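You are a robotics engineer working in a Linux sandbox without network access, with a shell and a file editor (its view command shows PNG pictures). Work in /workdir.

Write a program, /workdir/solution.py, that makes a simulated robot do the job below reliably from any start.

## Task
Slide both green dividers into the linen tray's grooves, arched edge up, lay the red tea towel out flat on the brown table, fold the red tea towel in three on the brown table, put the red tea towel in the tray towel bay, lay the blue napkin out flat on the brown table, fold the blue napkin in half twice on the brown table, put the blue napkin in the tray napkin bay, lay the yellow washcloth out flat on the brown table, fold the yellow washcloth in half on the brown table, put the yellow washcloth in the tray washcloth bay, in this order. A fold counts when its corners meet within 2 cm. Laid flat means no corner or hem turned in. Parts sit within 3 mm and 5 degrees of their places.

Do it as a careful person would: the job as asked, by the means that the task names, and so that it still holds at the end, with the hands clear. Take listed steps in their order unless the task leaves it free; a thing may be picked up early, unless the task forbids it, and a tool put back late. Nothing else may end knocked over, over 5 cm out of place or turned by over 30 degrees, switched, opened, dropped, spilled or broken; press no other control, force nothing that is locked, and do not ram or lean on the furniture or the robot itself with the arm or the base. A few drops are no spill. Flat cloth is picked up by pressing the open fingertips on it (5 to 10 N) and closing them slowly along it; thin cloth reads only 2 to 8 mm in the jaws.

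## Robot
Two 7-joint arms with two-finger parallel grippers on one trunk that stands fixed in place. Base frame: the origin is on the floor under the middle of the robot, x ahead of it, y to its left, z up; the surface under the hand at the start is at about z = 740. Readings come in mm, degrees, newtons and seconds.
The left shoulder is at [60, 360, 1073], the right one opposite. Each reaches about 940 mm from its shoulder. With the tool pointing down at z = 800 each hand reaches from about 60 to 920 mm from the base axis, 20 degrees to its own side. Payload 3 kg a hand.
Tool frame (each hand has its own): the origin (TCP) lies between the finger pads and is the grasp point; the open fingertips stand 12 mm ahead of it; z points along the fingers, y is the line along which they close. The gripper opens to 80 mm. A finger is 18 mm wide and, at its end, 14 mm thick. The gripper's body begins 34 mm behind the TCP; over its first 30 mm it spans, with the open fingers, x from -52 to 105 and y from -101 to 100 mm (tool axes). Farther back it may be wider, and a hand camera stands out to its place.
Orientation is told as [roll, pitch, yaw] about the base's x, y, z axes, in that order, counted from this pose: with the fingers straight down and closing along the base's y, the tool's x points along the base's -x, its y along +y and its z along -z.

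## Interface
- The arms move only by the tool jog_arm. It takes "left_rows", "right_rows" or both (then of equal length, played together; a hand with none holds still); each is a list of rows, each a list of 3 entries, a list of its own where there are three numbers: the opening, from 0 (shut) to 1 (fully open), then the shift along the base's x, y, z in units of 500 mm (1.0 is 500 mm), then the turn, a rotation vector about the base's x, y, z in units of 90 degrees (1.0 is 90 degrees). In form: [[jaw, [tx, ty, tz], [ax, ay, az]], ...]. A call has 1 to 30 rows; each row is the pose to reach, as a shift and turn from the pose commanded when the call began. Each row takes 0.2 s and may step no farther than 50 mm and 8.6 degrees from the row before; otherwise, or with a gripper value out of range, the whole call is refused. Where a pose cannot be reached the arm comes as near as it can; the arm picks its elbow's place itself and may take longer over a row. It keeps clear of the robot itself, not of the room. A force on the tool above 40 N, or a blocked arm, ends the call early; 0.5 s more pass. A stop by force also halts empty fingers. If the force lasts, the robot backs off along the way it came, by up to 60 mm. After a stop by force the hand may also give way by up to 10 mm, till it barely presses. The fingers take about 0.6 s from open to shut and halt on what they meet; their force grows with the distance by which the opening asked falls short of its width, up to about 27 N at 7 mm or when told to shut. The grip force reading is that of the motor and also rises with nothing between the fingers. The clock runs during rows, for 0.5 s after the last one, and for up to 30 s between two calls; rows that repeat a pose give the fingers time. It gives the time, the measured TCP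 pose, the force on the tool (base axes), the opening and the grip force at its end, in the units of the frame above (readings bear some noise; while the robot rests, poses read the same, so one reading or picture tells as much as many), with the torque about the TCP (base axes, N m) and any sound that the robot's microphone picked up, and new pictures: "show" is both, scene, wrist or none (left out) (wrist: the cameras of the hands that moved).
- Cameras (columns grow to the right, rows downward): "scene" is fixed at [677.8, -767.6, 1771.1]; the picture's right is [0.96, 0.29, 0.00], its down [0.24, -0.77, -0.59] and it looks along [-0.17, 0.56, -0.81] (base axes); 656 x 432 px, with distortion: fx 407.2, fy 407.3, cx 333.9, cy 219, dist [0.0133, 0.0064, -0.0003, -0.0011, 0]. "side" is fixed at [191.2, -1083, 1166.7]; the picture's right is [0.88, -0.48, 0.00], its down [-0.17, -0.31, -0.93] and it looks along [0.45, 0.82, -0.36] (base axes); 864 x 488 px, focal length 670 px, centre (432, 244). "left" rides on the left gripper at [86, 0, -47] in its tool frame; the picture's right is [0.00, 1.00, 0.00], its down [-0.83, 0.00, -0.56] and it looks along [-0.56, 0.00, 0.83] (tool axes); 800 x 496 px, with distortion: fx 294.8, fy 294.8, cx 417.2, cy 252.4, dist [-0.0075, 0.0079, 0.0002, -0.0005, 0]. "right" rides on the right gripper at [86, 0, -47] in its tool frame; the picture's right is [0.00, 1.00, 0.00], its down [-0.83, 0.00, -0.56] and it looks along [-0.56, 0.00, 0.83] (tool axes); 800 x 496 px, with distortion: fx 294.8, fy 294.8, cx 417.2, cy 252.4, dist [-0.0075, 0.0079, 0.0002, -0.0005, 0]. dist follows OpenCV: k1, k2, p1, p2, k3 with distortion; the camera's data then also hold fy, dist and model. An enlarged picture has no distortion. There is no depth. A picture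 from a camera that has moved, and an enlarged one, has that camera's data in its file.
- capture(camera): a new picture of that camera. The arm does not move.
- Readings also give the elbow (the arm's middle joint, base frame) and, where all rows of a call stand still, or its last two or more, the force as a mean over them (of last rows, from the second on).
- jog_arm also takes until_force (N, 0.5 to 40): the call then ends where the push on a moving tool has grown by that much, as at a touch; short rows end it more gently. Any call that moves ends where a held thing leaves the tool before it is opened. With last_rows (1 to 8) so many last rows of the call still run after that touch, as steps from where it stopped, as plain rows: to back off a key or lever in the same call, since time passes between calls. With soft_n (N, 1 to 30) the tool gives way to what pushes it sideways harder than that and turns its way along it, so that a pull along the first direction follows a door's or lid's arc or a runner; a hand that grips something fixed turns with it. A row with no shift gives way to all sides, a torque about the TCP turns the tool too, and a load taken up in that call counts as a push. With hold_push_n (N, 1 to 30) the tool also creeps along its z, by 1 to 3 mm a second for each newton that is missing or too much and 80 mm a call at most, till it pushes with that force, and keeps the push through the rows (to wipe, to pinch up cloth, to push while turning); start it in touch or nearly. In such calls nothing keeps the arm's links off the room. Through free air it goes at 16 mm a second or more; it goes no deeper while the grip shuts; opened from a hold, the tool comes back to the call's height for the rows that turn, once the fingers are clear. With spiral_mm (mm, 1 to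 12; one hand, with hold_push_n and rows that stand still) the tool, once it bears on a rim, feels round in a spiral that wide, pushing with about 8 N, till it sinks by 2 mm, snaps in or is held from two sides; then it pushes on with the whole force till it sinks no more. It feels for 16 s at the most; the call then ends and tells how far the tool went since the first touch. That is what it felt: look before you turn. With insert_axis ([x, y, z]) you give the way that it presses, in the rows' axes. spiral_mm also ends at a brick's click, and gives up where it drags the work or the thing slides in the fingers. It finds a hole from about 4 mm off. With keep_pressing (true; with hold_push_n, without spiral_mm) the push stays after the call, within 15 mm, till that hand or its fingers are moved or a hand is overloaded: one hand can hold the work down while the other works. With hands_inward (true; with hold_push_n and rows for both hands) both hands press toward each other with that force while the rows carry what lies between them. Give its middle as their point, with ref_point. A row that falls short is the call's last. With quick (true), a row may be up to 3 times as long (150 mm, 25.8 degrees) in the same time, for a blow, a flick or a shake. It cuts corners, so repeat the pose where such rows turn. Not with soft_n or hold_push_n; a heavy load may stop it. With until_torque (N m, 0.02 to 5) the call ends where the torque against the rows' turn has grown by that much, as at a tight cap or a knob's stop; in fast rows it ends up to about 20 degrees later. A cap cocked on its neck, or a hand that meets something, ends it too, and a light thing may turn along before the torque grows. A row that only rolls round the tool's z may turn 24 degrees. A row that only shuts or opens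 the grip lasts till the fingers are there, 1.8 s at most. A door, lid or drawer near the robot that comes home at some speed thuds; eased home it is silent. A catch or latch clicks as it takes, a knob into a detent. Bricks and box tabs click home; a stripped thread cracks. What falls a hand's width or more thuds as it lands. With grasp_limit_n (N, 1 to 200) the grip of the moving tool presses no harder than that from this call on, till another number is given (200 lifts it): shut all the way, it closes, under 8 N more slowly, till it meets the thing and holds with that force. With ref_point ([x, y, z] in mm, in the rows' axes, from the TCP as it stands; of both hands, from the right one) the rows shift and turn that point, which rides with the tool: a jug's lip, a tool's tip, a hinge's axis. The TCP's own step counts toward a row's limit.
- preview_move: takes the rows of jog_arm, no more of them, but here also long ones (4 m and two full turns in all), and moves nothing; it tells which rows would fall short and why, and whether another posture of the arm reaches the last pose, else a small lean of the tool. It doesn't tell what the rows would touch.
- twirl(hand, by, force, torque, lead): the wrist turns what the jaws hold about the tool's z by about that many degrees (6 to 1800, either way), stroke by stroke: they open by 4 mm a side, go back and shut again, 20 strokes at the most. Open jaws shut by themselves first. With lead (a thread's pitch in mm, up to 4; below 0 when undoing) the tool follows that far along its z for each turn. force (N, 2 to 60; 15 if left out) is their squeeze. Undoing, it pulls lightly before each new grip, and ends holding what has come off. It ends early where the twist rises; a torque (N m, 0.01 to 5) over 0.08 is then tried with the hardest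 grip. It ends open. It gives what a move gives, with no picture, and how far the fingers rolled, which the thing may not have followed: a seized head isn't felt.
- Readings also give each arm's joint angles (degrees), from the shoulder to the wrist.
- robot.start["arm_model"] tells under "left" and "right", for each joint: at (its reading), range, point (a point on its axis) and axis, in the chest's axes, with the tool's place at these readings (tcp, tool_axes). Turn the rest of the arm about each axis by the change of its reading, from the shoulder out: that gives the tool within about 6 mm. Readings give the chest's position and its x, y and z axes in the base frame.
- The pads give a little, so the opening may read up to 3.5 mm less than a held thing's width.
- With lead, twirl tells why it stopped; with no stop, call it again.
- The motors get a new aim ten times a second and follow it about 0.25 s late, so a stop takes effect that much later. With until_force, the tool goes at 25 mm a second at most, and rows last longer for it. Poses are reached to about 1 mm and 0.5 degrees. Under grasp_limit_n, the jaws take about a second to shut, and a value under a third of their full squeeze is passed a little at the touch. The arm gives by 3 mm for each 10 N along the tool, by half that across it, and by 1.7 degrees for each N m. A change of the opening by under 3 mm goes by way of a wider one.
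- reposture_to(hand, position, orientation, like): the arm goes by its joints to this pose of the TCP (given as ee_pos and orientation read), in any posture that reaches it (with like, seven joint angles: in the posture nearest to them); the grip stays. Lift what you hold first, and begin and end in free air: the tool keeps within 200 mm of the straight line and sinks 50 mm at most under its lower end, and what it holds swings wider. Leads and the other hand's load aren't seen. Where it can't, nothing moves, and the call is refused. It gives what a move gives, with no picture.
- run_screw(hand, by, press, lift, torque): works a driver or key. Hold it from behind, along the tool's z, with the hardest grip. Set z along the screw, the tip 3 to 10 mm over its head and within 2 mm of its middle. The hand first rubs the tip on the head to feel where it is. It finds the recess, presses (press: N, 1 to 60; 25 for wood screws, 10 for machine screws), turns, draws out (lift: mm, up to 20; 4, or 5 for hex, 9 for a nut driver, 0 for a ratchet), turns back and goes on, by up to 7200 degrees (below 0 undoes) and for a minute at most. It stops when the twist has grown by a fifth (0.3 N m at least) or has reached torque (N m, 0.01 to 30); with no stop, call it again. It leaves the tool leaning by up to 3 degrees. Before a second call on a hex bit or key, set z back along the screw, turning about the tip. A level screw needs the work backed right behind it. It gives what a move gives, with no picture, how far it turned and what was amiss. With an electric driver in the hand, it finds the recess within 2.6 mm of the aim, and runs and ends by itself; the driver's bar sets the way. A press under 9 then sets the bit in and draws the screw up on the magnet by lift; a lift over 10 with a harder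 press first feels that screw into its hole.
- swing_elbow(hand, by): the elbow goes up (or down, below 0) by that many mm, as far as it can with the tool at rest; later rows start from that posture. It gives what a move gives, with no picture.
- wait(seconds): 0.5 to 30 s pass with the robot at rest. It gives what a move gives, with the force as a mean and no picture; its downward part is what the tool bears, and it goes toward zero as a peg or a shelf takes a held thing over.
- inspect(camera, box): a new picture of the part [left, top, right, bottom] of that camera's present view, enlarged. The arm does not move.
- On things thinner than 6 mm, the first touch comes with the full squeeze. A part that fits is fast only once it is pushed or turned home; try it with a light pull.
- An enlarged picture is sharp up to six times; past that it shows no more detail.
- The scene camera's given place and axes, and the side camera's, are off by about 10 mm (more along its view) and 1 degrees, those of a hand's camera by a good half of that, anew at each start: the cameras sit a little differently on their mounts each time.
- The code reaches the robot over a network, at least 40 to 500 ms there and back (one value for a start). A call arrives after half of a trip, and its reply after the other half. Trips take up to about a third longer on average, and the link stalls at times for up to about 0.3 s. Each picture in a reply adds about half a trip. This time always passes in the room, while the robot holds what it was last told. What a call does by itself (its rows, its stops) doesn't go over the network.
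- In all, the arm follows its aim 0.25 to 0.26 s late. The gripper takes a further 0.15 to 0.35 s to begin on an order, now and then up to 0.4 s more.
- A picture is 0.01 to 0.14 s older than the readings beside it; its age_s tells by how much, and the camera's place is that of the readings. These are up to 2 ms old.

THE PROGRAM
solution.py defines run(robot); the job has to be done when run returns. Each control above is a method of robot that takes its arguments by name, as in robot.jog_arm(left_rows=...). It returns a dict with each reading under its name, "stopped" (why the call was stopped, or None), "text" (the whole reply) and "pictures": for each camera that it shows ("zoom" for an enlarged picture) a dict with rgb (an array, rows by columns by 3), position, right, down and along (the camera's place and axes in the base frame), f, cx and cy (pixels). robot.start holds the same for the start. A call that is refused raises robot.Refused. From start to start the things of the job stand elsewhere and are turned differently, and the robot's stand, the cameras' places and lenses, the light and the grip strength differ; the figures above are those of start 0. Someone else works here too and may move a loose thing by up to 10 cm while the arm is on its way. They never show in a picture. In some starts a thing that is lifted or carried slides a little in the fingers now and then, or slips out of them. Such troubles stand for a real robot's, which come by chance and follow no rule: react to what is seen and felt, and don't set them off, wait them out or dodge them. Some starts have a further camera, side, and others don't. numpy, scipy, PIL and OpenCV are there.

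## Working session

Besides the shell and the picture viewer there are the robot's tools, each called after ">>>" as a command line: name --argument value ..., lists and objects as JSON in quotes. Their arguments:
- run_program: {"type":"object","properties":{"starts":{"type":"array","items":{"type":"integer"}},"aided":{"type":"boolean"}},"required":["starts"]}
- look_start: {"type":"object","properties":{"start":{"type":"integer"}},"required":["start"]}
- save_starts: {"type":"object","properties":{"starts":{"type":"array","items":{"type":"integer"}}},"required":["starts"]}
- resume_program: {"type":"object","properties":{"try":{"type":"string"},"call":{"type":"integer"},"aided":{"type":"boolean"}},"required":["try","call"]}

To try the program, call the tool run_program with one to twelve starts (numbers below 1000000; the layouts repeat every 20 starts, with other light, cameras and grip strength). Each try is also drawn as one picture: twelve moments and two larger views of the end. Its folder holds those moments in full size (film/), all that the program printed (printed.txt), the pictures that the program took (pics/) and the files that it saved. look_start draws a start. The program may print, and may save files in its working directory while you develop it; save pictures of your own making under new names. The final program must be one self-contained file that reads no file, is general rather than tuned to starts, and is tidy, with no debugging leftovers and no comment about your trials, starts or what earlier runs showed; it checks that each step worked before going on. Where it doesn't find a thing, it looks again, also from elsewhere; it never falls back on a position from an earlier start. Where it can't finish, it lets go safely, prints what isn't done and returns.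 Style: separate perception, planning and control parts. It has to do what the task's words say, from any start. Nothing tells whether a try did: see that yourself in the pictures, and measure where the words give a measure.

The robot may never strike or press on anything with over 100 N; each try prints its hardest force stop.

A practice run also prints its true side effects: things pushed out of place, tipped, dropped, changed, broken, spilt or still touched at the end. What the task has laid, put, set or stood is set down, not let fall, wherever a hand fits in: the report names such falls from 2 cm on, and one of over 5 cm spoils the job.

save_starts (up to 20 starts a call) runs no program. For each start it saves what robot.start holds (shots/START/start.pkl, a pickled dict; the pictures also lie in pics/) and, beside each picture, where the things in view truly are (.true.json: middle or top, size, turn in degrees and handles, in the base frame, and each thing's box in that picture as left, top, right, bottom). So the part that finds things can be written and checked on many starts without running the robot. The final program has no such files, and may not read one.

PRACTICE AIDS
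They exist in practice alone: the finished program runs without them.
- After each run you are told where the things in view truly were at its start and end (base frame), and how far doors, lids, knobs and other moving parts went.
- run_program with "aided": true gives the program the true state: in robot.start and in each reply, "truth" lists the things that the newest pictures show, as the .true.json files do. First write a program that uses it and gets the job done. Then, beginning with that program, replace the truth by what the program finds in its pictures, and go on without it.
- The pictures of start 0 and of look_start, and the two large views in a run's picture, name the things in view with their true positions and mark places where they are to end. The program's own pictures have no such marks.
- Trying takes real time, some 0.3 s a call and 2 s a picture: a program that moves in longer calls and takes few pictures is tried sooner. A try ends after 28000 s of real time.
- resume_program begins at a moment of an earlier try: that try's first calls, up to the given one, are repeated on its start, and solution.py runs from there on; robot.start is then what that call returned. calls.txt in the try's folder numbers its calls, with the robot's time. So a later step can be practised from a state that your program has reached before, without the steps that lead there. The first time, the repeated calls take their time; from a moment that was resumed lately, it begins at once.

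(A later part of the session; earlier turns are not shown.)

```bash
cd /workdir; cat src/a_base.py src/d_cloth.py
```

```text
"""Fits the linen tray's two dividers, then spreads, folds and stows three cloths.

Lengths are in mm, angles in degrees, places in the robot's base frame. The parts:
geometry, perception (pictures to poses and outlines), planning (poses and outlines to
grasps and paths), control (the arms) and the job that ties them together.
"""
import itertools
import math
from collections import namedtuple

import cv2
import numpy as np
from scipy import ndimage
from scipy.optimize import least_squares
from scipy.spatial.transform import Rotation

# The robot.
HANDS = ("left", "right")
SHOULDER = {"left": (60.0, 360.0, 1073.0), "right": (60.0, -360.0, 1073.0)}
UPPER_ARM, FOREARM = 326.6, 392.8
ARM_LENGTH, ARM_FOLDED = 719.0, 235.0  # shoulder to wrist, at the most and at the least
WRIST_BACK, WRIST_ASIDE = 207.0, 88.0  # the wrist, from the TCP
FINGERTIP = 12.3                       # ahead of the TCP
FULL_OPENING = 80.0
CAMERA_AT = np.array([86.0, 0.0, -47.0])
CAMERA_ALONG = np.array([-0.559, 0.0, 0.829])
NOMINAL_TABLE = 740.0

# The tray and its dividers.
TRAY_LENGTH, TRAY_WIDTH = 580.0, 313.0
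TRAY_RIM, TRAY_FLOOR = 45.0, 8.0       # above the table
GROOVE_AT, RIB_OUTSIDE = 98.0, 12.4    # from the tray's middle, from the groove's middle
BAY_PITCH = 191.5
DIVIDER_THICK, DIVIDER_LENGTH, DIVIDER_HEIGHT = 10.0, 292.0, 52.0
ARCH_RUN, ARCH_RISE = 36.0, 15.0
REST_LENGTH, REST_WIDTH = 180.0, 80.0

# How the fingers shut on cloth: how far in from its border or a line the inner one starts, their
# opening, the inner one's share of the travel, the push on the table, how much lower the outer one
# stands, and how far the right hand first pushes the top layer's hem back.
Nip = namedtuple("Nip", "bite opening drift press step peel", defaults=(0, 0))
HEM_NIP, SPINE_NIP, STACK_NIP = Nip(30, 40, 0, 7), Nip(46, 54, 0, 9, 2.5), Nip(46, 50, 0.5, 9)
LINE_NIP, PLIES_NIP = Nip(20, 40, 0.5, 7), Nip(22, 44, 0.5, 7, peel=10)

# The cloths, in the order of their bays. For a fold the cloth is pinched along the line at a share
# of its extent from the side that lies farthest along a way, and laid down along that way; it is
# then so many layers thick and so long along x and y. It is stowed by the side that lies farthest
# along its handle, and drawn into its bay along its lead.
Fold = namedtuple("Fold", "way share nip layers extent")
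Cloth = namedtuple("Cloth", "name colour length width thick folds handle nip lead")
TOWEL = Cloth("red tea towel", "red", 420.0, 252.0, 1.3,
              (Fold((1, 0), 0.672, LINE_NIP, 3, (140, 252)),), (1, 0), SPINE_NIP, (-1, 0))
NAPKIN = Cloth("blue napkin", "blue", 290.0, 290.0, 0.9,
               (Fold((0, 1), 0.5, LINE_NIP, 2, (290, 145)), Fold((1, 0), 0.5, PLIES_NIP, 4, (145, 145))),
               (1, 0), SPINE_NIP, (0, -1))
WASHCLOTH = Cloth("yellow washcloth", "yellow", 260.0, 260.0, 3.1,
                  (Fold((1, 0), 0.5, LINE_NIP, 2, (134, 262)),), (0, 1), STACK_NIP, (0, 1))
CLOTHS = (TOWEL, NAPKIN, WASHCLOTH)


class Unfinished(Exception):
    """A step could not be brought to its end."""


# ======================================================================================
# Geometry
# ======================================================================================

UP = np.array([0.0, 0.0, 1.0])
Pose = namedtuple("Pose", "at axes")


def vec(*values):
    return np.array(values, float)


def size(v):
    return float(np.linalg.norm(v))


def unit(v):
    return np.asarray(v, float) / max(size(v), 1e-9)


def lifted(xy, z):
    """The point or points with these x and y at height z."""
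    xy = np.asarray(xy, float)[..., :2]
    return np.concatenate([xy, np.full(xy.shape[:-1] + (1,), float(z))], axis=-1)


def heading(v):
    return math.degrees(math.atan2(v[1], v[0]))


def toward(angle):
    return vec(math.cos(math.radians(angle)), math.sin(math.radians(angle)))


def left_of(v):
    return vec(-v[1], v[0])


def cross2(a, b):
    return a[..., 0] * b[..., 1] - a[..., 1] * b[..., 0]


def turn(axis, angle):
    return Rotation.from_rotvec(unit(axis) * math.radians(angle)).as_matrix()


def angle_of(rotation):
    return math.degrees(Rotation.from_matrix(rotation).magnitude())


def tool(yaw=0.0, pitch=0.0, roll=0.0):
    """The tool's axes for an orientation as the robot tells it."""
    return (Rotation.from_euler("xyz", [roll, pitch, yaw], degrees=True).as_matrix()
            @ np.diag([-1.0, 1.0, -1.0]))


# ======================================================================================
# Perception: cloths
# ======================================================================================

Tip = namedtuple("Tip", "at index arms inward angle trueness")


def cloth_tones(plan, area):
    """For each colour, where a map shows it for sure and where it may, judged against the table."""
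    rgb = cv2.GaussianBlur(plan.rgb.astype(np.float32), (0, 0), 0.8)
    tone = np.log(rgb + 4)
    sample = tone[area][::7]
    warm, sandy = sample[:, 0] - sample[:, 1], sample[:, 1] - sample[:, 2]
    brown = ((warm > 0.08) & (warm < 0.5) & (sandy > 0.08) & (sandy < 0.55)
             & (abs(warm - sandy) < 0.2) & (sample[:, 1] < 5.1))
    tone -= np.median(sample[brown] if brown.sum() > 200 else sample, axis=0)
    u, v, light = tone[..., 0] - tone[..., 1], tone[..., 1] - tone[..., 2], tone.mean(-1)
    glaring = (rgb[..., 1] > 232) & (rgb.max(-1) > 246)
    sure = {"red": (u - v > 0.42) & (u > 0.25) & (light > -0.7),
            "blue": (u + v < -1.1) & (v < -0.45) & (light > -1),
            "yellow": (v - u > 0.55) & (u > -0.42) & (light > -0.3)
            | glaring & (rgb[..., 0] > 246) & (rgb[..., 2] < 200)}
    likely = {"red": (u - v > 0.24) & (light > -0.55) | glaring
              | (light > 0.5) & (v - u < 0.15) & (u + v > -0.75),
              "blue": (u + v < -0.8) & (v < -0.35) | glaring & (rgb[..., 2] > rgb[..., 0]),
              "yellow": (v - u > 0.3) & (u > -0.45) & (light > -0.1)
              | (v - u > 0.6) & (u > -0.3) & (light > -0.9)
              | (glaring | (light > 0.6) & (u < -0.08)) & (rgb[..., 2] <= rgb[..., 0])}
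    return {colour: morph(mask & area, cv2.MORPH_OPEN, 2) for colour, mask in sure.items()}, likely


def cloth_mask(plan, colour, area, wood=False):
    """The region of a map that the cloth of this colour covers, or None; pale wood can look yellow."""
    area = area & plan.seen
    if area.sum() < 5000:
        return None
    sure, likely = cloth_tones(plan, area)
    sure["yellow"] &= np.logical_not(wood)
    if not sure[colour].any():
        return None
    distance = {name: ndimage.distance_transform_edt(~mask) for name, mask in sure.items() if mask.any()}
    nearest = distance[colour] < np.min(list(distance.values()), axis=0) + 3
    mask = likely[colour] & area & nearest & (distance[colour] < (42 if colour == "red" else 120))
    mask = morph(ndimage.binary_fill_holes(morph(mask, cv2.MORPH_CLOSE, 2)), cv2.MORPH_OPEN, 1)
    labels, count = ndimage.label(mask)
    mask = labels == 1 + np.argmax(np.bincount(labels[sure[colour]], minlength=count + 2)[1:])
    return mask if mask.sum() > 3000 else None


def bay_mask(plan, colour, area):
    """The region of a map of the tray that the cloth of this colour covers, or None; judged against the wood."""
    rgb = cv2.GaussianBlur(plan.rgb.astype(np.float32), (0, 0), 0.8)
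    u, v = np.moveaxis(-np.diff(np.log(rgb + 4)), -1, 0)
    area = area & plan.seen
    wooden = area & (u > 0) & (u < 0.42) & (v > 0.28) & (v < 0.75)
    if wooden.sum() > 500:
        u, v = u - np.median(u[wooden]), v - np.median(v[wooden])
    mask = {"red": (u - v > 0.22) & (v < -0.1),
            "blue": (u + v < -0.6) & (v < -0.35) & (v - u < 0.4) & (rgb[..., 2] >= rgb[..., 1] - 1),
            "yellow": (u > -0.42) & (v - u > 0.28 + 2 * np.maximum(u, 0)) | (rgb[..., :2].min(-1) > 238)}
    mask = morph(ndimage.binary_fill_holes(morph(mask[colour] & area, cv2.MORPH_CLOSE, 1)), cv2.MORPH_OPEN, 2)
    labels, count = ndimage.label(mask)
    mask = labels == 1 + np.argmax(np.bincount(labels.ravel(), minlength=count + 2)[1:])
    return mask if mask.sum() > 3000 else None


def fit_line(points):
    """A point on the best line, its direction from first to last, and the scatter about it."""
    middle = points.mean(0)
    _, spread, ways = np.linalg.svd(points - middle, full_matrices=False)
    return middle, ways[0] * np.sign(ways[0] @ (points[-1] - points[0])), spread[1] / math.sqrt(len(points))


def bell(value, width):
    return math.exp(-0.5 * (value / width) ** 2)


class Outline:
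    """A cloth's border on the table, counter-clockwise with a point every millimetre."""

    def __init__(self, plan, mask):
        self.plan, self.mask = plan, mask
        self.area, self.centre = float(mask.sum()), plan.xy[mask].mean(0)
        self.cut_off = (mask & ~ndimage.binary_erosion(plan.seen, iterations=3)).sum() > 20
        loop = ndimage.gaussian_filter1d(plan.place(max(contours(mask), key=len)), 1.5, axis=0, mode="wrap")
        loop = loop if cross2(loop, np.roll(loop, -1, 0)).sum() > 0 else loop[::-1]
        loop = np.vstack([loop, loop[:1]])
        run = np.r_[0, np.cumsum(np.linalg.norm(np.diff(loop, axis=0), axis=1))]
        self.points = np.column_stack([np.interp(np.arange(run[-1]), run, values) for values in loop.T])
        before = self.points - np.roll(self.points, 16, 0)
        after = np.roll(self.points, -16, 0) - self.points
        bend = np.degrees(np.arctan2(cross2(before, after), (before * after).sum(1)))
        peaks = (bend > 30) & (bend >= ndimage.maximum_filter1d(bend, 31, mode="wrap"))
        self.tips = [self.tip(index) for index in np.flatnonzero(peaks)]

    def arc(self, first, last):
        """The border's points from one index on to another."""
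        count = len(self.points)
        return self.points[(first + np.arange((last - first) % count + 1)) % count]

    def tip(self, index):
        """A bend of the border, with how much it looks like one of the cloth's own corners."""
        (a, back, rough_a), (b, on, rough_b) = (fit_line(self.arc(index - 36, index - 5)[::-1]),
                                                fit_line(self.arc(index + 5, index + 36)))
        angle, at = math.degrees(math.acos(np.clip(back @ on, -1, 1))), self.points[index]
        meet = a + back * cross2(b - a, on) / cross2(back, on) if 12 < angle < 168 else at
        blunt = np.linalg.norm(self.arc(index - 8, index + 8) - meet, axis=1).min()
        trueness = (bell(angle - 89, 12) * bell(max(blunt - 2, 0), 2.5)
                    * bell(max(rough_a, rough_b, 0.45) - 0.45, 0.8))
        inward = unit(back + on) if angle < 120 else unit(left_of(on - back))
        return Tip(meet if blunt < 4 else at, index, (back, on), inward, angle, trueness)

    def covers(self, xy):
        """True for those places that lie on the cloth."""
        column, row = np.moveaxis(np.clip(np.round(self.plan.pixel(xy)).astype(int), 0, len(self.mask) - 1), -1, 0)
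        return self.mask[row, column]

    def box(self):
        """The corners of the smallest rectangle round the cloth."""
        return cv2.boxPoints(cv2.minAreaRect(self.points.astype(np.float32))).astype(float)

    def corners(self):
        """The border's outermost points toward the four corners of its box, counter-clockwise."""
        box = self.box()
        ways = [unit(box[k] - box[k - 1]) + unit(box[k] - box[(k + 1) % 4]) for k in range(4)]
        return sorted((self.tip(int(np.argmax(self.points @ way))) for way in ways), key=lambda tip: tip.index)


class Frame:
    """The four-sided figure that an outline's straight sides make, and how far the outline strays."""

    def __init__(self, outline, way=(1, 0)):
        tips = outline.corners()
        first = max(range(4), key=lambda k: (tips[k - 1].at + tips[k].at) @ way)
        self.tips = [tips[(first + k) % 4] for k in (-2, -1, 0, 1)]
        arcs = [outline.arc(self.tips[k - 1].index, self.tips[k].index) for k in range(4)]
        lines = [fit_line(arc[len(arc) // 8:len(arc) - len(arc) // 8]) for arc in arcs]
        self.corners = np.array([a + u * cross2(b - a, v) / max(cross2(u, v), 0.1)
                                 for (a, u, _), (b, v, _) in zip(lines, lines[1:] + lines[:1])])
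        self.sides = np.linalg.norm(self.corners - np.roll(self.corners, 1, 0), axis=1)
        self.cut = np.array([np.linalg.norm(outline.points - corner, axis=1).min() * (not outline.covers(corner))
                             for corner in self.corners])
        self.bulge = max(abs(cross2(way, arc - at)).max() for arc, (at, way, _) in zip(arcs, lines))


def is_flat(outline, cloth):
    """True if the whole cloth shows, its length along x, with square corners and straight hems."""
    frame = Frame(outline)
    error = frame.sides - (cloth.width, cloth.length) * 2
    return frame.cut.max() < 7.8 and frame.bulge < 11 and error.min() > -8 - 0.018 * cloth.length and error.max() < 13


def is_folded(outline, fold):
    """True if the outline is the one that this fold makes when the corners meet."""
    frame = Frame(outline)
    sides = vec(*fold.extent[::-1] * 2)
    error = frame.sides - sides
    return frame.cut.max() < 15 and frame.bulge < 15 and error.min() > -15 and (error < np.where(sides > 200, 18, 13)).all()
```

```bash
cd /workdir; cat src/f_cloth_plan.py
```

```text
# ======================================================================================
# Planning: where to pinch a cloth
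# ======================================================================================

# A pinch: where the inner pad stands on the cloth, and the way from the hem into the cloth.
Pinch = namedtuple("Pinch", "at inward")
# A way to open a cloth; for each pinch, the belief that it takes one of the cloth's corners.
Move = namedtuple("Move", "score kind pinches beliefs")
# What the last move left: where the pinched spots were let go, with those beliefs.
Laid = namedtuple("Laid", "kind spots beliefs")
BITE = HEM_NIP.bite


def diagonal(cloth):
    return math.hypot(cloth.length, cloth.width)


def coverage(outline, cloth):
    return outline.area / (cloth.length * cloth.width)


def footing(outline, pinch):
    """The share of the inner fingertip that would stand on the cloth."""
    grid = np.array(list(itertools.product((1, 6, 11), (-7, -3, 0, 3, 7))))
    return outline.covers(pinch.at + grid @ np.array([pinch.inward, left_of(pinch.inward)])).mean()


def tip_pinch(outline, tip, deeper=0):
    """A pinch that closes along the middle line of a tip."""
    for bite in BITE + deeper + np.arange(2, 50, 4):
        pinch = Pinch(tip.at + bite * tip.inward, tip.inward)
        if footing(outline, pinch) > 0.9:
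            break
    return pinch


def hem_pinch(outline, tip, sense, along, start=11, deeper=0):
    """A pinch across a hem that leaves a tip counter-clockwise (1) or clockwise (-1)."""
    for run, slant in sorted(itertools.product(range(start, start + 50, 4), (0, 25, 50)),
                             key=lambda option: option[0] + option[1] / 2):
        inward = toward(heading(along) + sense * (90 - slant))
        border = outline.points[(tip.index + sense * run) % len(outline.points)]
        pinch = Pinch(border + (BITE + deeper) * inward, inward)
        if footing(outline, pinch) > 0.85:
            break
    return pinch


def end_pinches(outline, a, b, deeper=0):
    """Pinches at both ends of the hem that runs counter-clockwise from one tip to another."""
    along = unit(b.at - a.at)
    return hem_pinch(outline, a, 1, along, deeper=deeper), hem_pinch(outline, b, -1, -along, deeper=deeper)


def middle_pinch(outline, a, b, deeper):
    """A pinch across the border, halfway between two neighbouring corners."""
    arc, inward = outline.arc(a.index, b.index), left_of(unit(b.at - a.at))
    middle = arc[abs((arc - (a.at + b.at) / 2) @ left_of(inward)) < 12]
    return Pinch(middle.mean(0) + (BITE + deeper) * inward, inward)


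def line_pinches(frame, fold):
    """Pinches across both ends of a fold's line."""
    before, a, b, after = frame.corners
    first, last = a + fold.share * (before - a), b + fold.share * (after - b)
    along = unit(last - first)
    return [Pinch(spot + fold.nip.bite * left_of(along), left_of(along))
            for spot in (first + 13.5 * along, last - 13.5 * along)]


def heap_pinch(outline, inward, allowed=True):
    """A pinch near the middle of a heap, with both fingers on it if there is room."""
    depth = ndimage.distance_transform_edt(outline.mask) * allowed
    spots = outline.plan.xy[depth >= min(25, depth.max())]
    return Pinch(spots[np.argmin(np.linalg.norm(spots - outline.centre, axis=1))] + 15 * inward, inward)


def side_toward(outline, way):
    """The outline's four corners, with those of the side that lies farthest along a way in the middle."""
    corners = outline.corners()
    k = max(range(4), key=lambda k: (corners[k - 1].at + corners[k].at) @ way)
    return [corners[(k + n) % 4] for n in (-2, -1, 0, 1)]


def hunches(outline, laid):
    """For each tip, the belief that it is a corner which comes from how the cloth was laid down."""
    beliefs = np.zeros(len(outline.tips))
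    if laid and outline.tips:
        places = np.array([tip.at for tip in outline.tips])
        gaps = np.linalg.norm(places[:, None] - laid.spots, axis=2)
        # What hung lowest is a corner, and lies farthest from where the hands let go.
        hung = gaps[:, 0] if laid.kind == "trail" else -places[:, 0]
        beliefs[np.argmax(hung)] = 0.55
        for spot, belief, gap in zip(laid.spots, laid.beliefs, gaps.T):
            outermost = np.where(gap < 75, (places - spot) @ unit(spot - outline.centre), -99)
            if gap.min() < 75:
                beliefs[np.argmax(outermost)] = 0.8 * belief
    return beliefs


def hem_moves(outline, cloth, laid, deeper):
    """Spreads by two tips that one of the cloth's own hems seems to join."""
    nearly_flat = coverage(outline, cloth) > 0.8
    for (a, hunch_a), (b, hunch_b) in itertools.permutations(zip(outline.tips, hunches(outline, laid)), 2):
        arc, span, way = outline.arc(a.index, b.index), size(b.at - a.at), unit(b.at - a.at)
        if not 170 < span < 1.06 * cloth.length or len(arc) > 1.5 * span:
            continue
        beliefs = (max(a.trueness * bell(1 - a.arms[1] @ way, 0.1), hunch_a),
                   max(b.trueness * bell(1 + b.arms[0] @ way, 0.1), hunch_b))
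        straight = bell(np.quantile(abs(cross2(way, arc - a.at)), 0.75), 0.05 * span)
        sharp = min(1.0, (180 - max(a.angle, b.angle)) / 70)
        whole = max(bell(span / side - 0.99, 0.07) for side in (cloth.length, cloth.width))
        score = straight * sharp * (0.25 + 0.75 * max(beliefs)) * (0.3 + 0.3 * min(beliefs) + 0.4 * whole)
        if span > 1.15 * cloth.width:
            score *= 0 if nearly_flat else 0.6
        if laid and len(laid.spots) == 2 and all(min(size(tip.at - spot) for spot in laid.spots) < 75 for tip in (a, b)):
            score *= 0.7 if nearly_flat else 0
        handy = 1 - abs(way[0]) * (0.2 + np.clip(a.at[1] - 150, 0, 200) / 800)
        yield Move(score * handy, "hem", end_pinches(outline, a, b, deeper), beliefs)


def straight_run(outline, tip, sense):
    """How far the border keeps its direction from a tip on."""
    points = outline.points[(tip.index + sense * np.arange(160)) % len(outline.points)]
    return int(np.argmax(np.r_[abs(cross2(tip.arms[sense > 0], points - tip.at)) > 10, True]))


def slant_moves(outline, cloth, laid, deeper):
    """A spread by both ends of a drawn-out cloth; a square's off its diagonal, to part its corners."""
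    if not laid or laid.kind != "trail" or len(outline.tips) < 2:
        return
    ends = max(itertools.combinations(zip(outline.tips, hunches(outline, laid)), 2),
               key=lambda pair: size(pair[0][0].at - pair[1][0].at))
    (a, hunch_a), (b, hunch_b) = sorted(ends, key=lambda end: -end[0].angle if end[0].angle < 105 else 0)[::-1]
    if size(a.at - b.at) < 0.68 * diagonal(cloth):
        return
    second, belief = tip_pinch(outline, b, deeper), max(b.trueness, hunch_b)
    if cloth.length == cloth.width:
        sense = max((-1, 1), key=lambda s: straight_run(outline, b, s) * abs(cross2(unit(a.at - b.at), b.arms[s > 0])))
        start = int(np.clip(straight_run(outline, b, sense) - 20, 55, 110))
        second, belief = hem_pinch(outline, b, sense, b.arms[sense > 0], start, deeper), 0
    yield Move(0.33, "slant", (tip_pinch(outline, a, deeper), second), (max(a.trueness, hunch_a), belief))


def trail_moves(outline, cloth, laid, deeper):
    """Draws by one tip, best a corner that stands far out."""
    for tip, hunch in zip(outline.tips, hunches(outline, laid)):
        belief = max(tip.trueness, hunch)
        score = 0.08 + 0.07 * belief + 0.04 * size(tip.at - outline.centre) / 200
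        yield Move(score / (3 if coverage(outline, cloth) > 0.8 else 1), "trail",
                   (tip_pinch(outline, tip, deeper),), (belief,))
    yield heap_move(outline)


def heap_move(outline):
    return Move(0.02, "trail", (heap_pinch(outline, vec(1, 0)),), (0,))


def opening_moves(outline, cloth, laid, tried, deeper):
    """All ways to open a cloth further, the best first; what was tried on a like shape counts less."""
    def worth(move):
        middle = np.mean([pinch.at for pinch in move.pinches], axis=0)
        return move.score * 0.5 ** sum(
            kind == move.kind and size(spot - middle) < 35 and abs(area / outline.area - 1) < 0.12
            for kind, spot, area in tried)

    return sorted((move for moves in (hem_moves, slant_moves, trail_moves)
                   for move in moves(outline, cloth, laid, deeper) if move.score > 0.01), key=worth, reverse=True)


# ======================================================================================
# Planning: the hands' poses and paths for cloth
# ======================================================================================

# A hand's way to make a pinch: its yaw, its axes while it carries and its pose while it shuts.
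Grip = namedtuple("Grip", "pinch yaw axes pose")


def tip_pose(xy, z, axes):
    """The tool pose that has the fingertips at this place."""
    return Pose(lifted(xy, z) - FINGERTIP * axes[:, 2], axes)


def tipped(way, angle):
    """The turn that leans a gripper's body toward a level direction."""
    return turn(lifted(left_of(way), 0), angle)


def leaning(hand, pose, most=50):
    """The pose with the fingers slanted from or toward the shoulder as far as reach demands."""
    axis = np.cross(lifted(pose.at - SHOULDER[hand], 0), UP) * np.sign(stretch(hand, pose) - ARM_LENGTH / 2)
    for angle in range(0, most + 1, 2):
        leant = Pose(pose.at, turn(axis, angle) @ pose.axes)
        if not cramped(hand, leant) and reach_margin(hand, leant) > 15:
            break
    return leant


def plan_grip(hand, pinch, z, outward=None, splay=0):
    """How a hand can make a pinch at height z, its camera and its splay outward if given; or None."""
    options = []
    for yaw, lean in itertools.product(heading(pinch.inward) + vec(90, -90), (0, 4, -4, 8, -8, 16, -16)):
        side = 0 if outward is None else toward(yaw) @ outward
        axes = tipped(toward(yaw) * np.sign(side), splay) @ tool(yaw) if splay else tool(yaw)
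        leant = turn(lifted(pinch.inward, 0), lean) @ axes
        pose = tip_pose(pinch.at, z + 7 * size(leant[:2, 2]), leant)
        if feasible(hand, pose) and reach_margin(hand, pose) > 14 and size(leant[:2, 2]) < 0.3 and (
                not splay or pose.axes[:2, 2] @ outward < -0.13):
            options.append((abs(lean) / 8 + abs(twist(hand, pose)) / 200 + 4 * side, Grip(pinch, yaw, axes, pose)))
    return min(options, key=lambda option: option[0])[1] if options else None


def plan_single(pinch, z):
    """The grip of the hand that reaches a pinch better, by that hand's name; or None."""
    grips = {hand: plan_grip(hand, pinch, z) for hand in HANDS}
    hand = max(filter(grips.get, HANDS), key=lambda hand: reach_margin(hand, grips[hand].pose), default=None)
    return hand and {hand: grips[hand]}


def body_extent(yaw, way):
    """How far an upright gripper's body reaches from its fingers in this direction."""
    ahead = toward(yaw) @ way
    return max(52 * ahead, -105 * ahead) + 101 * abs(cross2(toward(yaw), way))


def plan_pairs(pinches, z):
    """The ways to share two pinches between the hands, those that need the least swing first."""
    options = []
    for left, right in (pinches, pinches[::-1]):
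        way, span = unit(left.at - right.at), size(left.at - right.at)
        splay = 12 * (span < 150)
        grips = {"left": plan_grip("left", left, z, way, splay), "right": plan_grip("right", right, z, -way, splay)}
        if way[1] > -0.25 and all(grips.values()) and span + 2 * splay > 20 + (
                body_extent(grips["left"].yaw, -way) + body_extent(grips["right"].yaw, way)):
            options.append((-way[1], grips))
    return [grips for _, grips in sorted(options, key=lambda option: option[0])]


def middle_of(grips):
    return np.mean([grip.pinch.at for grip in grips.values()], axis=0)


def carried(grips, middle, z, swing=0.0, wider=0.0):
    """The hands' poses with the middle of their pinches at a place, swung about it and pulled wider.

    Hands that stand close together gain room near the robot by slanting alike, not each its own way.
    """
    rotation = turn(UP, swing)
    arms = {hand: rotation[:2, :2] @ (grip.pinch.at - middle_of(grips)) for hand, grip in grips.items()}
    close = 0 < max(map(size, arms.values())) < 80
    for slant in range(0, 34 if close else 1, 3):
        poses = {hand: tip_pose(middle + arm + unit(arm) * wider / 2, z, tipped(vec(1, 0), slant) @ rotation @ grips[hand].axes)
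                 for hand, arm in arms.items()}
        if not any(cramped(hand, pose) for hand, pose in poses.items()):
            break
    return {hand: leaning(hand, pose) for hand, pose in poses.items()}


def pair_steps(grips, middle, z, span, bearing=90.0):
    """Both hands' poses with their line, right to left, at this bearing."""
    swing = bearing - heading(grips["left"].pinch.at - grips["right"].pinch.at)
    return {hand: leaning(hand, tip_pose(middle + sign * span / 2 * toward(bearing), z, tool(grips[hand].yaw + swing)))
            for hand, sign in zip(HANDS, (1, -1))}


def in_step(*stages):
    """Paths for the hands from a list of poses that they are to pass together."""
    return {hand: [stage[hand] for stage in stages] for hand in stages[0]}


def drawing_path(edge, hang, level, end):
    """Places along x, with heights, that draw hanging cloth over the table's edge and on to an end.

    The fingertips first sink to a level beside the table, so that the hem trails and can't turn under.
    """
    beside = max(edge - 50, 212)
    return [(beside, hang + 30), (beside, level), (edge + 35, level),
            (min(edge + 10 + level, end - 20), 28), (end - 20, 28)]


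def fold_route(scene, fold, frame):
    """Places and heights for the middle of the fingertips that lay a cloth down folded."""
    held, extent = fold.nip.opening / 2, frame.sides[1::2].mean()
    long, short = fold.share * extent - held, (1 - fold.share) * extent - held
    if fold.way[1]:
        run, landing = 1.3 * long + 40, vec(scene.near_x + 255, scene.wall_y - 385)
        return [(landing - (0, back), height) for back, height in
                ((run, long + 20), (run, long + 6), (run - 35, long - 18), (30, 28), (0, 9))]
    hem = max(scene.near_x + 45, 330)
    if long < short + 30:
        path = [*drawing_path(scene.near_x, long, long - 42, hem + long), (hem + long, 11)]
        return [(vec(x, 0), height) for x, height in path]
    arm = (long - held) / 2
    over = [(hem + held + arm * (1 + ahead), arm * height) for ahead, height in
            ((0.62, 0.6), (0.3, 0.88), (0, 1.02), (-0.3, 0.94), (-0.6, 0.72), (-0.85, 0.35), (-1, 0.09))]
    path = [*drawing_path(scene.near_x, long, short + 15, hem + long - 8), (hem + long - 8, 16), *over]
    return [(vec(x, scene.rest_y + 50 + frame.sides[2] / 2), height) for x, height in path]


def swing_to(grips, way):
    """The least turn that makes the pinched side of a hanging cloth lead along a way."""
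    swing = (heading(-way) - heading(sum(grip.pinch.inward for grip in grips.values())) + 180) % 360 - 180
    return swing if abs(swing) < 135 else swing - math.copysign(180, swing)


def closing_pose(grip, nip, opening):
    """The tool's pose when the fingers have shut to this opening."""
    inward = lifted(grip.pinch.inward, 0)
    slant = tipped(-grip.pinch.inward, math.degrees(math.asin(nip.step / (max(opening, 18) + 14))))
    pad = grip.pose.at + FINGERTIP * grip.pose.axes[:, 2] - inward * nip.drift * (nip.opening - opening)
    return tip_pose(pad - inward * opening / 2, pad[2] - (slant @ inward)[2] * opening / 2, slant @ grip.pose.axes)
```

```bash
cd /workdir; cat src/j_cloth.py src/k_linen.py src/z_job.py
```

```text
# ======================================================================================
# Control: handling cloth
# ======================================================================================

ASIDE = {"left": Pose(vec(330, 470, 1120), tool(-90)), "right": Pose(vec(400, -380, 1050), tool(60))}


class ClothHands:
    """The elementary moves on cloth: look, pinch, let go, trail, spread, turn over and lay in."""

    TAUT, STROKE = 8.0, 45.0

    def __init__(self, arms, scene):
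        self.arms, self.scene, self.z = arms, scene, scene.table_z
        self.places, self.misses = {}, 0

    # Looking.

    def outline_in(self, view, cloth, around):
        plan = Plan(view, around, 430, self.z + cloth.thick + 1)
        x, y = np.moveaxis(plan.xy, -1, 0)
        area = (x > self.scene.near_x + 3) & (x < self.scene.near_x + 690) & (y < self.scene.wall_y - 4)
        mask = cloth_mask(plan, cloth.colour, area & (y > self.scene.tray.middle[1] + TRAY_WIDTH / 2 + 12),
                          np.linalg.norm(plan.xy - self.scene.rest_at, axis=2) < 0.7 * REST_LENGTH)
        return None if mask is None else Outline(plan, mask)

    def view_of(self, spot, yaw=0):
        hand = "left" if spot[1] > -60 else "right"
        target = lifted((spot[0], min(spot[1], self.scene.wall_y - 190)), self.z)
        pose = viewpoint(target + 110 * lifted(toward(yaw), 0), 500, yaw, 24)
        if not feasible(hand, pose):
            pose = overhead(hand, target, 500, yaw, 20)
        self.clear_for([hand])
        return self.arms.view_from(hand, pose, 0.95)

    def look(self, cloth):
        """The cloth's whole outline, from above where it was last seen or put, or else elsewhere."""
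        near = self.scene.near_x
        spot, others = self.places[cloth], [vec(near + 200, 100), vec(near + 380, 380), vec(near + 250, -200)]
        for attempt in range(7):
            outline = self.outline_in(self.view_of(spot, -90 * (attempt % 3 == 2)), cloth, spot)
            if outline and not outline.cut_off:
                self.places[cloth] = outline.centre
                return outline
            spot = outline.box().mean(0) if outline else others[attempt % 3]
        raise Unfinished(f"the {cloth.name} was not found")

    def look_in_bay(self, cloth):
        """Measures the tray anew; the outline of the cloth if it lies in or on its bay, else None."""
        scene, index = self.scene, CLOTHS.index(cloth)
        self.clear_for(["right"])
        view = scene.view_tray(lambda tray: tray.bay(index), 300, 0.72)
        plan = Plan(view, scene.tray.bay(index), 200, self.z + TRAY_FLOOR + cloth.folds[-1].layers * cloth.thick + 5)
        mask = bay_mask(plan, cloth.colour, (abs(scene.tray.local(plan.xy)) < (TRAY_LENGTH / 2 + 10, 165)).all(-1))
        return None if mask is None else Outline(plan, mask)

    # Holding.

    def clear_for(self, hands):
        """Sends an idle hand out of the way."""
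        for hand in HANDS:
            if hand not in hands and not self.arms.fly(hand, ASIDE[hand]):
                self.arms.go(hand, ASIDE[hand])

    def hover(self, grips):
        """Brings the hands over their pinches, a little apart and the farther one first."""
        middle = np.mean([grip.pose.at for grip in grips.values()], axis=0)
        poses = {hand: leaning(hand, Pose(grip.pose.at + 45 * unit(grip.pose.at - middle) + 130 * UP, grip.pose.axes))
                 for hand, grip in sorted(grips.items(), key=lambda item: -item[1].pose.at[0])}
        for busy in (grips, ()):
            self.clear_for(busy)
            if all(self.arms.fly(hand, pose) for hand, pose in poses.items()):
                return True
        return False

    def holding(self, cloth, hands):
        return all(0.25 * cloth.thick + 0.7 < self.arms.width(hand) < 17 for hand in hands)

    def peel(self, grips, nip):
        """Pushes a stack's top hem back, so that the right fingertips come to stand on the layer beneath."""
        arms, start = self.arms, closing_pose(grips["right"], nip, nip.opening)
        way = lifted(unit(grips["left"].pinch.at - grips["right"].pinch.at), 0)
        arms.move({"right": [Step(*raised(start, 50), nip.opening), raised(start, 10)]}, step=36, hold=1)
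        arms.move({"right": [Step()] * 6 + [Step(arms.aim["right"].at + nip.peel * way)]},
                  step=3, hold=1, hold_push_n=3, insert_axis=[0, 0, -1])
        arms.rise(["right"], 14)

    def pinch(self, cloth, grips, nip=HEM_NIP, layers=1):
        """Presses the fingertips down and shuts them slowly."""
        arms = self.arms
        if nip.peel:
            self.peel(grips, nip)

        def stage(placed, left_open, height=0.0):
            return {hand: Step(*raised(closing_pose(grip, nip, placed), height + sunk[hand]), left_open)
                    for hand, grip in grips.items()}

        sunk, width = dict.fromkeys(grips, layers * cloth.thick), nip.opening
        if not arms.move(in_step(stage(width, width, 50), stage(width, width, 9)), step=36, hold=1):
            self.let_go(grips)
            return False
        stages = [stage(width, width, 9)] * 4
        sunk = {hand: height + 9 for hand, height in sunk.items()}
        for _ in range(6):
            widths = [*np.arange(width, 7, -max(5, width / 9)), 0]
            for before, after in zip(widths, widths[1:]):
                stages += [stage(max(after, 3), before), stage(max(after, 3), after)]
            if arms.move(in_step(*stages, stage(3, 0)), hold_push_n=nip.press, insert_axis=[0, 0, -1]):
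                break
            stages, width = [], min(map(arms.width, grips))
            sunk = {hand: arms.aim[hand].at[2] - closing_pose(grip, nip, width).at[2] for hand, grip in grips.items()}
        held = self.holding(cloth, grips)
        self.misses = 0 if held else self.misses + 1
        if not held:
            self.let_go(grips)
        return held

    def let_go(self, hands, stroke=(0, 0), opening=34):
        """Opens the fingers and rises; a stroke first brushes flat the hem that stood between them."""
        arms = self.arms
        arms.move({hand: [Step(opening=opening)] for hand in hands})
        beyond = {hand: Pose(arms.aim[hand].at + (*stroke, 0), arms.aim[hand].axes) for hand in hands}
        self.mark("open", hands)
        arms.move({hand: [leaning(hand, pose), leaning(hand, raised(pose, 25))] for hand, pose in beyond.items()}, step=14)
        arms.move({hand: [leaning(hand, raised(pose, 125))] for hand, pose in beyond.items()})

    def carry(self, cloth, grips, stages, **options):
        """Takes pinched cloth through stages; if that fails, what is still held is put back."""
        arms = self.arms

        def held():
            return [arms.width(hand) > 0.7 for hand in grips]

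        if all(held()) and arms.move(in_step(*stages), **options) and all(held()):
            return True
        self.places[cloth] = np.mean([arms.aim[hand].at[:2] for hand in grips], axis=0)
        if any(held()):
            start, high = middle_of(grips), self.z + 0.65 * diagonal(cloth)
            above = {hand: leaning(hand, raised(arms.aim[hand], max(high - arms.aim[hand].at[2], 0))) for hand in grips}
            arms.move(in_step(above, carried(grips, start, high), carried(grips, start, self.z + 30)), step=40)
            self.places[cloth] = start
        self.let_go(grips)
        return False

    # Moves.

    def shift(self, cloth, grips, spot):
        """Lifts a heap of cloth and puts it down at a spot."""
        (hand, grip), = grips.items()
        if not (self.hover(grips) and self.pinch(cloth, grips)):
            return False
        yaw, high = -90 if hand == "left" else 60, self.z + 0.7 * diagonal(cloth)
        path = [tip_pose(grip.pinch.at, high, tool(grip.yaw)), tip_pose(spot, high, tool(yaw)),
                tip_pose(spot, self.z + 25, tool(yaw))]
        if not self.carry(cloth, grips, [{hand: leaning(hand, pose)} for pose in path]):
            return False
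        self.places[cloth] = spot
        self.let_go(grips)
        return True

    def trail(self, cloth, grips):
        """Lets the cloth hang from one pinch and draws it out along the table's near side."""
        (hand, grip), = grips.items()
        if not self.pinch(cloth, grips):
            return None
        length, way = diagonal(cloth), vec(0, 1 if hand == "left" else -1)
        middle = self.places[cloth] = vec(self.scene.near_x + 135, 90)
        end = middle + way * length / 2
        start = end - way * (length + 60)

        def at(xy, height, yaw=-135 * way[1]):
            return {hand: leaning(hand, tip_pose(xy, self.z + height, tool(yaw)))}

        if not (self.carry(cloth, grips, [at(grip.pinch.at, 0.7 * length, grip.yaw), at(start, length + 15)], hold=3)
                and self.carry(cloth, grips, [at(start + 60 * way, length - 35), at(end - 35 * way, 28), at(end, 9)],
                               step=36)):
            return None
        self.let_go(grips)
        return {hand: end}

    def spread_stages(self, cloth, grips):
        """The poses that lift a cloth by two pinches, the middle of its laying place and its length there."""
        scene, (left, right) = self.scene, (grips[hand].pinch.at for hand in HANDS)
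        span, bearing = size(left - right) + self.TAUT, 90 + (heading(left - right) + 90) % 360 - 180
        drop = cloth.length if span < 1.15 * cloth.width else cloth.width
        breadth = max(span + 14, cloth.width)
        place = vec(max(scene.near_x + 55, 345) + drop / 2,
                    min(scene.rest_y + 50 + breadth / 2, scene.wall_y - 240 - breadth / 2))
        eased = np.clip(bearing, 55, 125)
        swung = middle_of(grips) + abs(bearing - eased) / 70 * (vec(520, place[1]) - middle_of(grips))
        return [pair_steps(grips, middle_of(grips), self.z + 18, span, bearing),
                pair_steps(grips, swung, self.z + 90, span, eased),
                pair_steps(grips, swung, self.z + 0.6 * drop, span, (eased + 90) / 2),
                pair_steps(grips, vec(400, place[1]), self.z + drop + 10, span)], place, drop

    def can_spread(self, cloth, grips):
        down = {hand: grip.pose for hand, grip in grips.items()}
        return self.hover(grips) and self.arms.can_move(in_step(down, *self.spread_stages(cloth, grips)[0]))

    def spread(self, cloth, grips, slack):
        """Lifts the cloth by two pinches, pulls them taut and draws it onto the table over its edge."""
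        arms, (lift, place, drop) = self.arms, self.spread_stages(cloth, grips)
        hang, span = drop - BITE, lift[-1]["left"].at[1] - lift[-1]["right"].at[1]
        if not (self.pinch(cloth, grips) and self.carry(cloth, grips, lift, step=42)):
            return None
        if slack:
            arms.move(in_step(pair_steps(grips, vec(400, place[1]), self.z + drop + 10, span + slack)),
                      step=5, until_force=3)
            span = arms.pose("left").at[1] - arms.pose("right").at[1] - 2
        end = place[0] + drop / 2 - BITE
        lay = [pair_steps(grips, vec(x, place[1]), self.z + height, span) for x, height in
               (*drawing_path(self.scene.near_x, hang, hang - 48, end), (end, cloth.thick + 4))]
        if not self.carry(cloth, grips, lay, step=32):
            return None
        self.mark("laid", grips)
        self.places[cloth] = place
        self.let_go(grips, (self.STROKE, 0), 24)
        return {hand: pose.at[:2] for hand, pose in lay[-1].items()}

    def drape(self, cloth, grips, fold, route):
        """Folds a pinched cloth: lets it hang from the hands and lays it down along a route."""
        swing, gathered = swing_to(grips, vec(*fold.way)), middle_of(grips) + fold.nip.bite * vec(*fold.way)
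        lift = [carried(grips, gathered, self.z + height, 0, self.TAUT) for height in (22, 0.85 * route[0][1])]
        over = [carried(grips, gathered + share * (route[0][0] - gathered), self.z + route[0][1], share * swing, self.TAUT)
                for share in (0.25, 0.5, 0.75, 1)]
        lay = [carried(grips, spot, self.z + height, swing, self.TAUT) for spot, height in route]
        if not (self.carry(cloth, grips, lift, step=26) and self.carry(cloth, grips, over, step=26, hold=3)):
            return False
        self.mark("hang", grips)
        if not self.carry(cloth, grips, lay[1:], step=20):
            return False
        self.mark("laid", grips)
        way = unit(route[-1][0] - route[-2][0])
        self.places[cloth] = route[-1][0] - 50 * way
        self.let_go(grips, (fold.nip.opening / 2 + 6) * way, 24)
        return True

    def lay_in(self, cloth, grips, depth):
        """Lets a pinched stack hang, draws its end over the wall of its bay and lays it in."""
        tray, start = self.scene.tray, middle_of(grips)
        inward = unit(sum(grip.pinch.inward for grip in grips.values()))
        axis, wall, top = ((tray.across, -150, TRAY_RIM) if cloth.lead[1]
                           else (tray.along, -92, TRAY_FLOOR + DIVIDER_HEIGHT))
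        bay, way = tray.bay(CLOTHS.index(cloth)), axis * np.sign(axis @ cloth.lead)
        hang = depth - cloth.nip.bite
        end, clear = hang - depth / 2 + 3, TRAY_FLOOR + DIVIDER_HEIGHT + hang + 45

        def lifting(run, height):
            return carried(grips, start + run * inward, self.z + height, 0, self.TAUT)

        def laying(run, height):
            return carried(grips, bay + run * way, self.z + height, swing_to(grips, way), self.TAUT)

        if not self.carry(cloth, grips, [lifting(0, 24), lifting(0.3 * hang, 0.7 * hang),
                                         lifting(0.6 * hang, hang + 10), lifting(0.6 * hang, clear)], step=28):
            return False
        self.mark("hang", grips)
        if not (self.carry(cloth, grips, [laying(wall - 25, clear)], step=30, hold=2)
                and self.carry(cloth, grips, [laying(wall - 25, top + hang - 22), laying(wall + 35, top + hang - 35),
                                              laying(end - 20, TRAY_FLOOR + 40), laying(end, TRAY_FLOOR + 16)], step=16)):
            return False
        self.mark("down", grips)
        self.let_go(grips, min(cloth.nip.bite - 10, -wall - 40 - end) * way, 22)
        return True

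    def mark(self, what, hands):
        pass

# ======================================================================================
# Control: one cloth from heap to bay
# ======================================================================================

class Linen:
    """Spreads, folds and stows the cloths, judging each move by a new look."""

    PATIENCE = 4200

    def __init__(self, arms, scene):
        self.arms, self.scene, self.z = arms, scene, scene.table_z
        self.hands = ClothHands(arms, scene)
        self.waiting = list(CLOTHS)
        for cloth in CLOTHS:
            outline = self.hands.outline_in(scene.first_views["left"], cloth, SURVEY_AT["left"])
            self.hands.places[cloth] = outline.centre if outline else SURVEY_AT["left"][:2]

    def make_room(self, cloth):
        """Moves the cloths that wait their turn to free spots along the wall."""
        scene, places = self.scene, self.hands.places
        for other in self.waiting:
            for _ in range(3):
                free = [spot for spot in (vec(scene.near_x + run, scene.wall_y - 135) for run in (430, 160))
                        if all(size(spot - places[one]) > 200 for one in self.waiting if one is not other)]
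                if other is cloth or not free or places[other][1] > scene.wall_y - 185:
                    break
                grip = plan_grip("left", heap_pinch(self.hands.look(other), vec(1, 0)), self.z)
                if grip:
                    self.hands.shift(other, {"left": grip}, free[0])

    def put_away(self, cloth):
        """Takes a cloth from heap to bay, beginning anew whenever a step has left it out of shape."""
        for attempt in range(12):
            outline = self.flatten(cloth, shake=attempt > 0)
            for fold in cloth.folds:
                outline = outline and self.fold(cloth, outline, fold)
            if outline and self.stow(cloth, outline):
                self.waiting.remove(cloth)
                return
        raise Unfinished(f"the {cloth.name} would not stay folded")

    def flatten(self, cloth, shake):
        """The outline of the cloth lying flat; to shake out old folds it is first drawn by its top layer."""
        laid, tried = None, []
        for count in range(30):
            if self.arms.reading["t"] > self.PATIENCE:
                break
            self.make_room(cloth)
            outline = self.hands.look(cloth)
            moves = opening_moves(outline, cloth, laid, tried, 8 * (self.hands.misses % 3))
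            if shake and not count:
                moves.insert(0, heap_move(outline))
            elif is_flat(outline, cloth):
                return outline
            laid = self.open_out(cloth, outline, moves, laid, tried)
        raise Unfinished(f"the {cloth.name} would not lie flat")

    def open_out(self, cloth, outline, moves, laid, tried):
        """Makes the best move that the arms can manage; tells how it left the cloth."""
        hands = self.hands
        for move in moves:
            if any(pinch.at[1] > self.scene.wall_y - 125 or (pinch.at - 50 * pinch.inward)[0] < self.scene.near_x
                   for pinch in move.pinches):
                continue
            if move.kind == "trail":
                grips = plan_single(move.pinches[0], self.z)
                if not (grips and hands.hover(grips)):
                    continue
                spots = hands.trail(cloth, grips)
            else:
                slack = 70 if move.kind == "slant" else 0 if coverage(outline, cloth) > 0.85 and min(move.beliefs) > 0.3 else 35
                grips = next((grips for grips in plan_pairs(move.pinches, self.z)
                              if hands.can_spread(cloth, grips)), None)
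                if not grips:
                    continue
                spots = hands.spread(cloth, grips, slack)
            tried.append((move.kind, np.mean([pinch.at for pinch in move.pinches], axis=0), outline.area))
            if not spots:
                return laid if hands.misses else None
            beliefs = [next(belief for pinch, belief in zip(move.pinches, move.beliefs) if pinch is grip.pinch)
                       for grip in grips.values()]
            return Laid(move.kind, np.array([spots[hand] for hand in grips]), beliefs)
        raise Unfinished(f"the {cloth.name} lies out of reach")

    def fold(self, cloth, outline, fold):
        """Makes a fold; the new outline, or None if the cloth has to be spread again."""
        sides = Frame(outline).sides
        for _ in range(3):
            self.make_fold(cloth, outline, fold)
            outline = self.hands.look(cloth)
            if is_folded(outline, fold):
                return outline
            if abs(Frame(outline).sides - sides).max() > 12 or Frame(outline).cut.max() > 12:
                break
        return None

    def make_fold(self, cloth, outline, fold):
        frame = Frame(outline, fold.way)
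        route = fold_route(self.scene, fold, frame)
        options = [grips for grips in plan_pairs(line_pinches(frame, fold), self.z)
                   if not fold.way[1] or grips["left"].pinch.at[0] > grips["right"].pinch.at[0]]
        grips = next(filter(self.hands.hover, options), None)
        return (grips and self.hands.pinch(cloth, grips, fold.nip, fold.layers // 2)
                and self.hands.drape(cloth, grips, fold, route))

    def stow(self, cloth, outline):
        """Puts a folded cloth in its bay; False if it is back on the table and has to be spread again."""
        self.hands.look_in_bay(cloth)
        for _ in range(3):
            self.make_stow(cloth, outline)
            stowed = self.hands.look_in_bay(cloth)
            if stowed and is_folded(stowed, cloth.folds[-1]) and (
                    abs(self.scene.tray.local(stowed.points) - ((CLOTHS.index(cloth) - 1) * BAY_PITCH, 0)) < (97, 152)).all():
                return True
            if stowed:
                self.take_out(cloth, stowed)
                return False
            outline = self.hands.look(cloth)
            if not is_folded(outline, cloth.folds[-1]):
                break
        return False

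    def take_out(self, cloth, outline):
        """Lifts a cloth from its bay, where the hand's body fits between the dividers, onto the table."""
        for _ in range(4):
            tray = self.scene.tray
            outward = tray.along * (1 if cloth is CLOTHS[-1] else -1)
            offset = outline.plan.xy - tray.bay(CLOTHS.index(cloth))
            allowed = (abs(offset @ outward + 26) < 9) & (abs(offset @ tray.across) < 95)
            grip = (outline.mask & allowed).any() and plan_grip(
                "right", heap_pinch(outline, tray.across, allowed), self.z + TRAY_FLOOR, outward)
            if grip:
                self.hands.shift(cloth, {"right": grip}, vec(self.scene.near_x + 190, 100))
            outline = self.hands.look_in_bay(cloth)
            if not outline:
                return
        raise Unfinished(f"the {cloth.name} lies in the tray out of shape")

    def make_stow(self, cloth, outline):
        frame, deeper = Frame(outline, cloth.handle), cloth.nip.bite - BITE
        if frame.sides[2] > 200:
            options = plan_pairs(end_pinches(outline, *frame.tips[1:3], deeper), self.z)
        else:
            grip = plan_grip("right", middle_pinch(outline, *frame.tips[1:3], deeper), self.z, vec(-1, -1))
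            options = [{"right": grip}] if grip else []
        grips = next(filter(self.hands.hover, options), None)
        return (grips and self.hands.pinch(cloth, grips, cloth.nip, cloth.folds[-1].layers)
                and self.hands.lay_in(cloth, grips, frame.sides[1::2].mean()))


# ======================================================================================
# The job
# ======================================================================================

def run(robot):
    arms, left_to_do = Arms(robot), ["fit the dividers", *(f"fold and stow the {cloth.name}" for cloth in CLOTHS)]
    try:
        scene = Scene(arms)
        scene.survey()
        arms.go("left", HOME["left"])
        DividerFitter(arms, scene).fit_both()
        left_to_do.pop(0)
        linen = Linen(arms, scene)
        for cloth in CLOTHS:
            linen.put_away(cloth)
            left_to_do.pop(0)
    except (Unfinished, robot.Refused) as trouble:
        print(f"Stopped: {trouble}. Not done: {'; '.join(left_to_do)}.")
```

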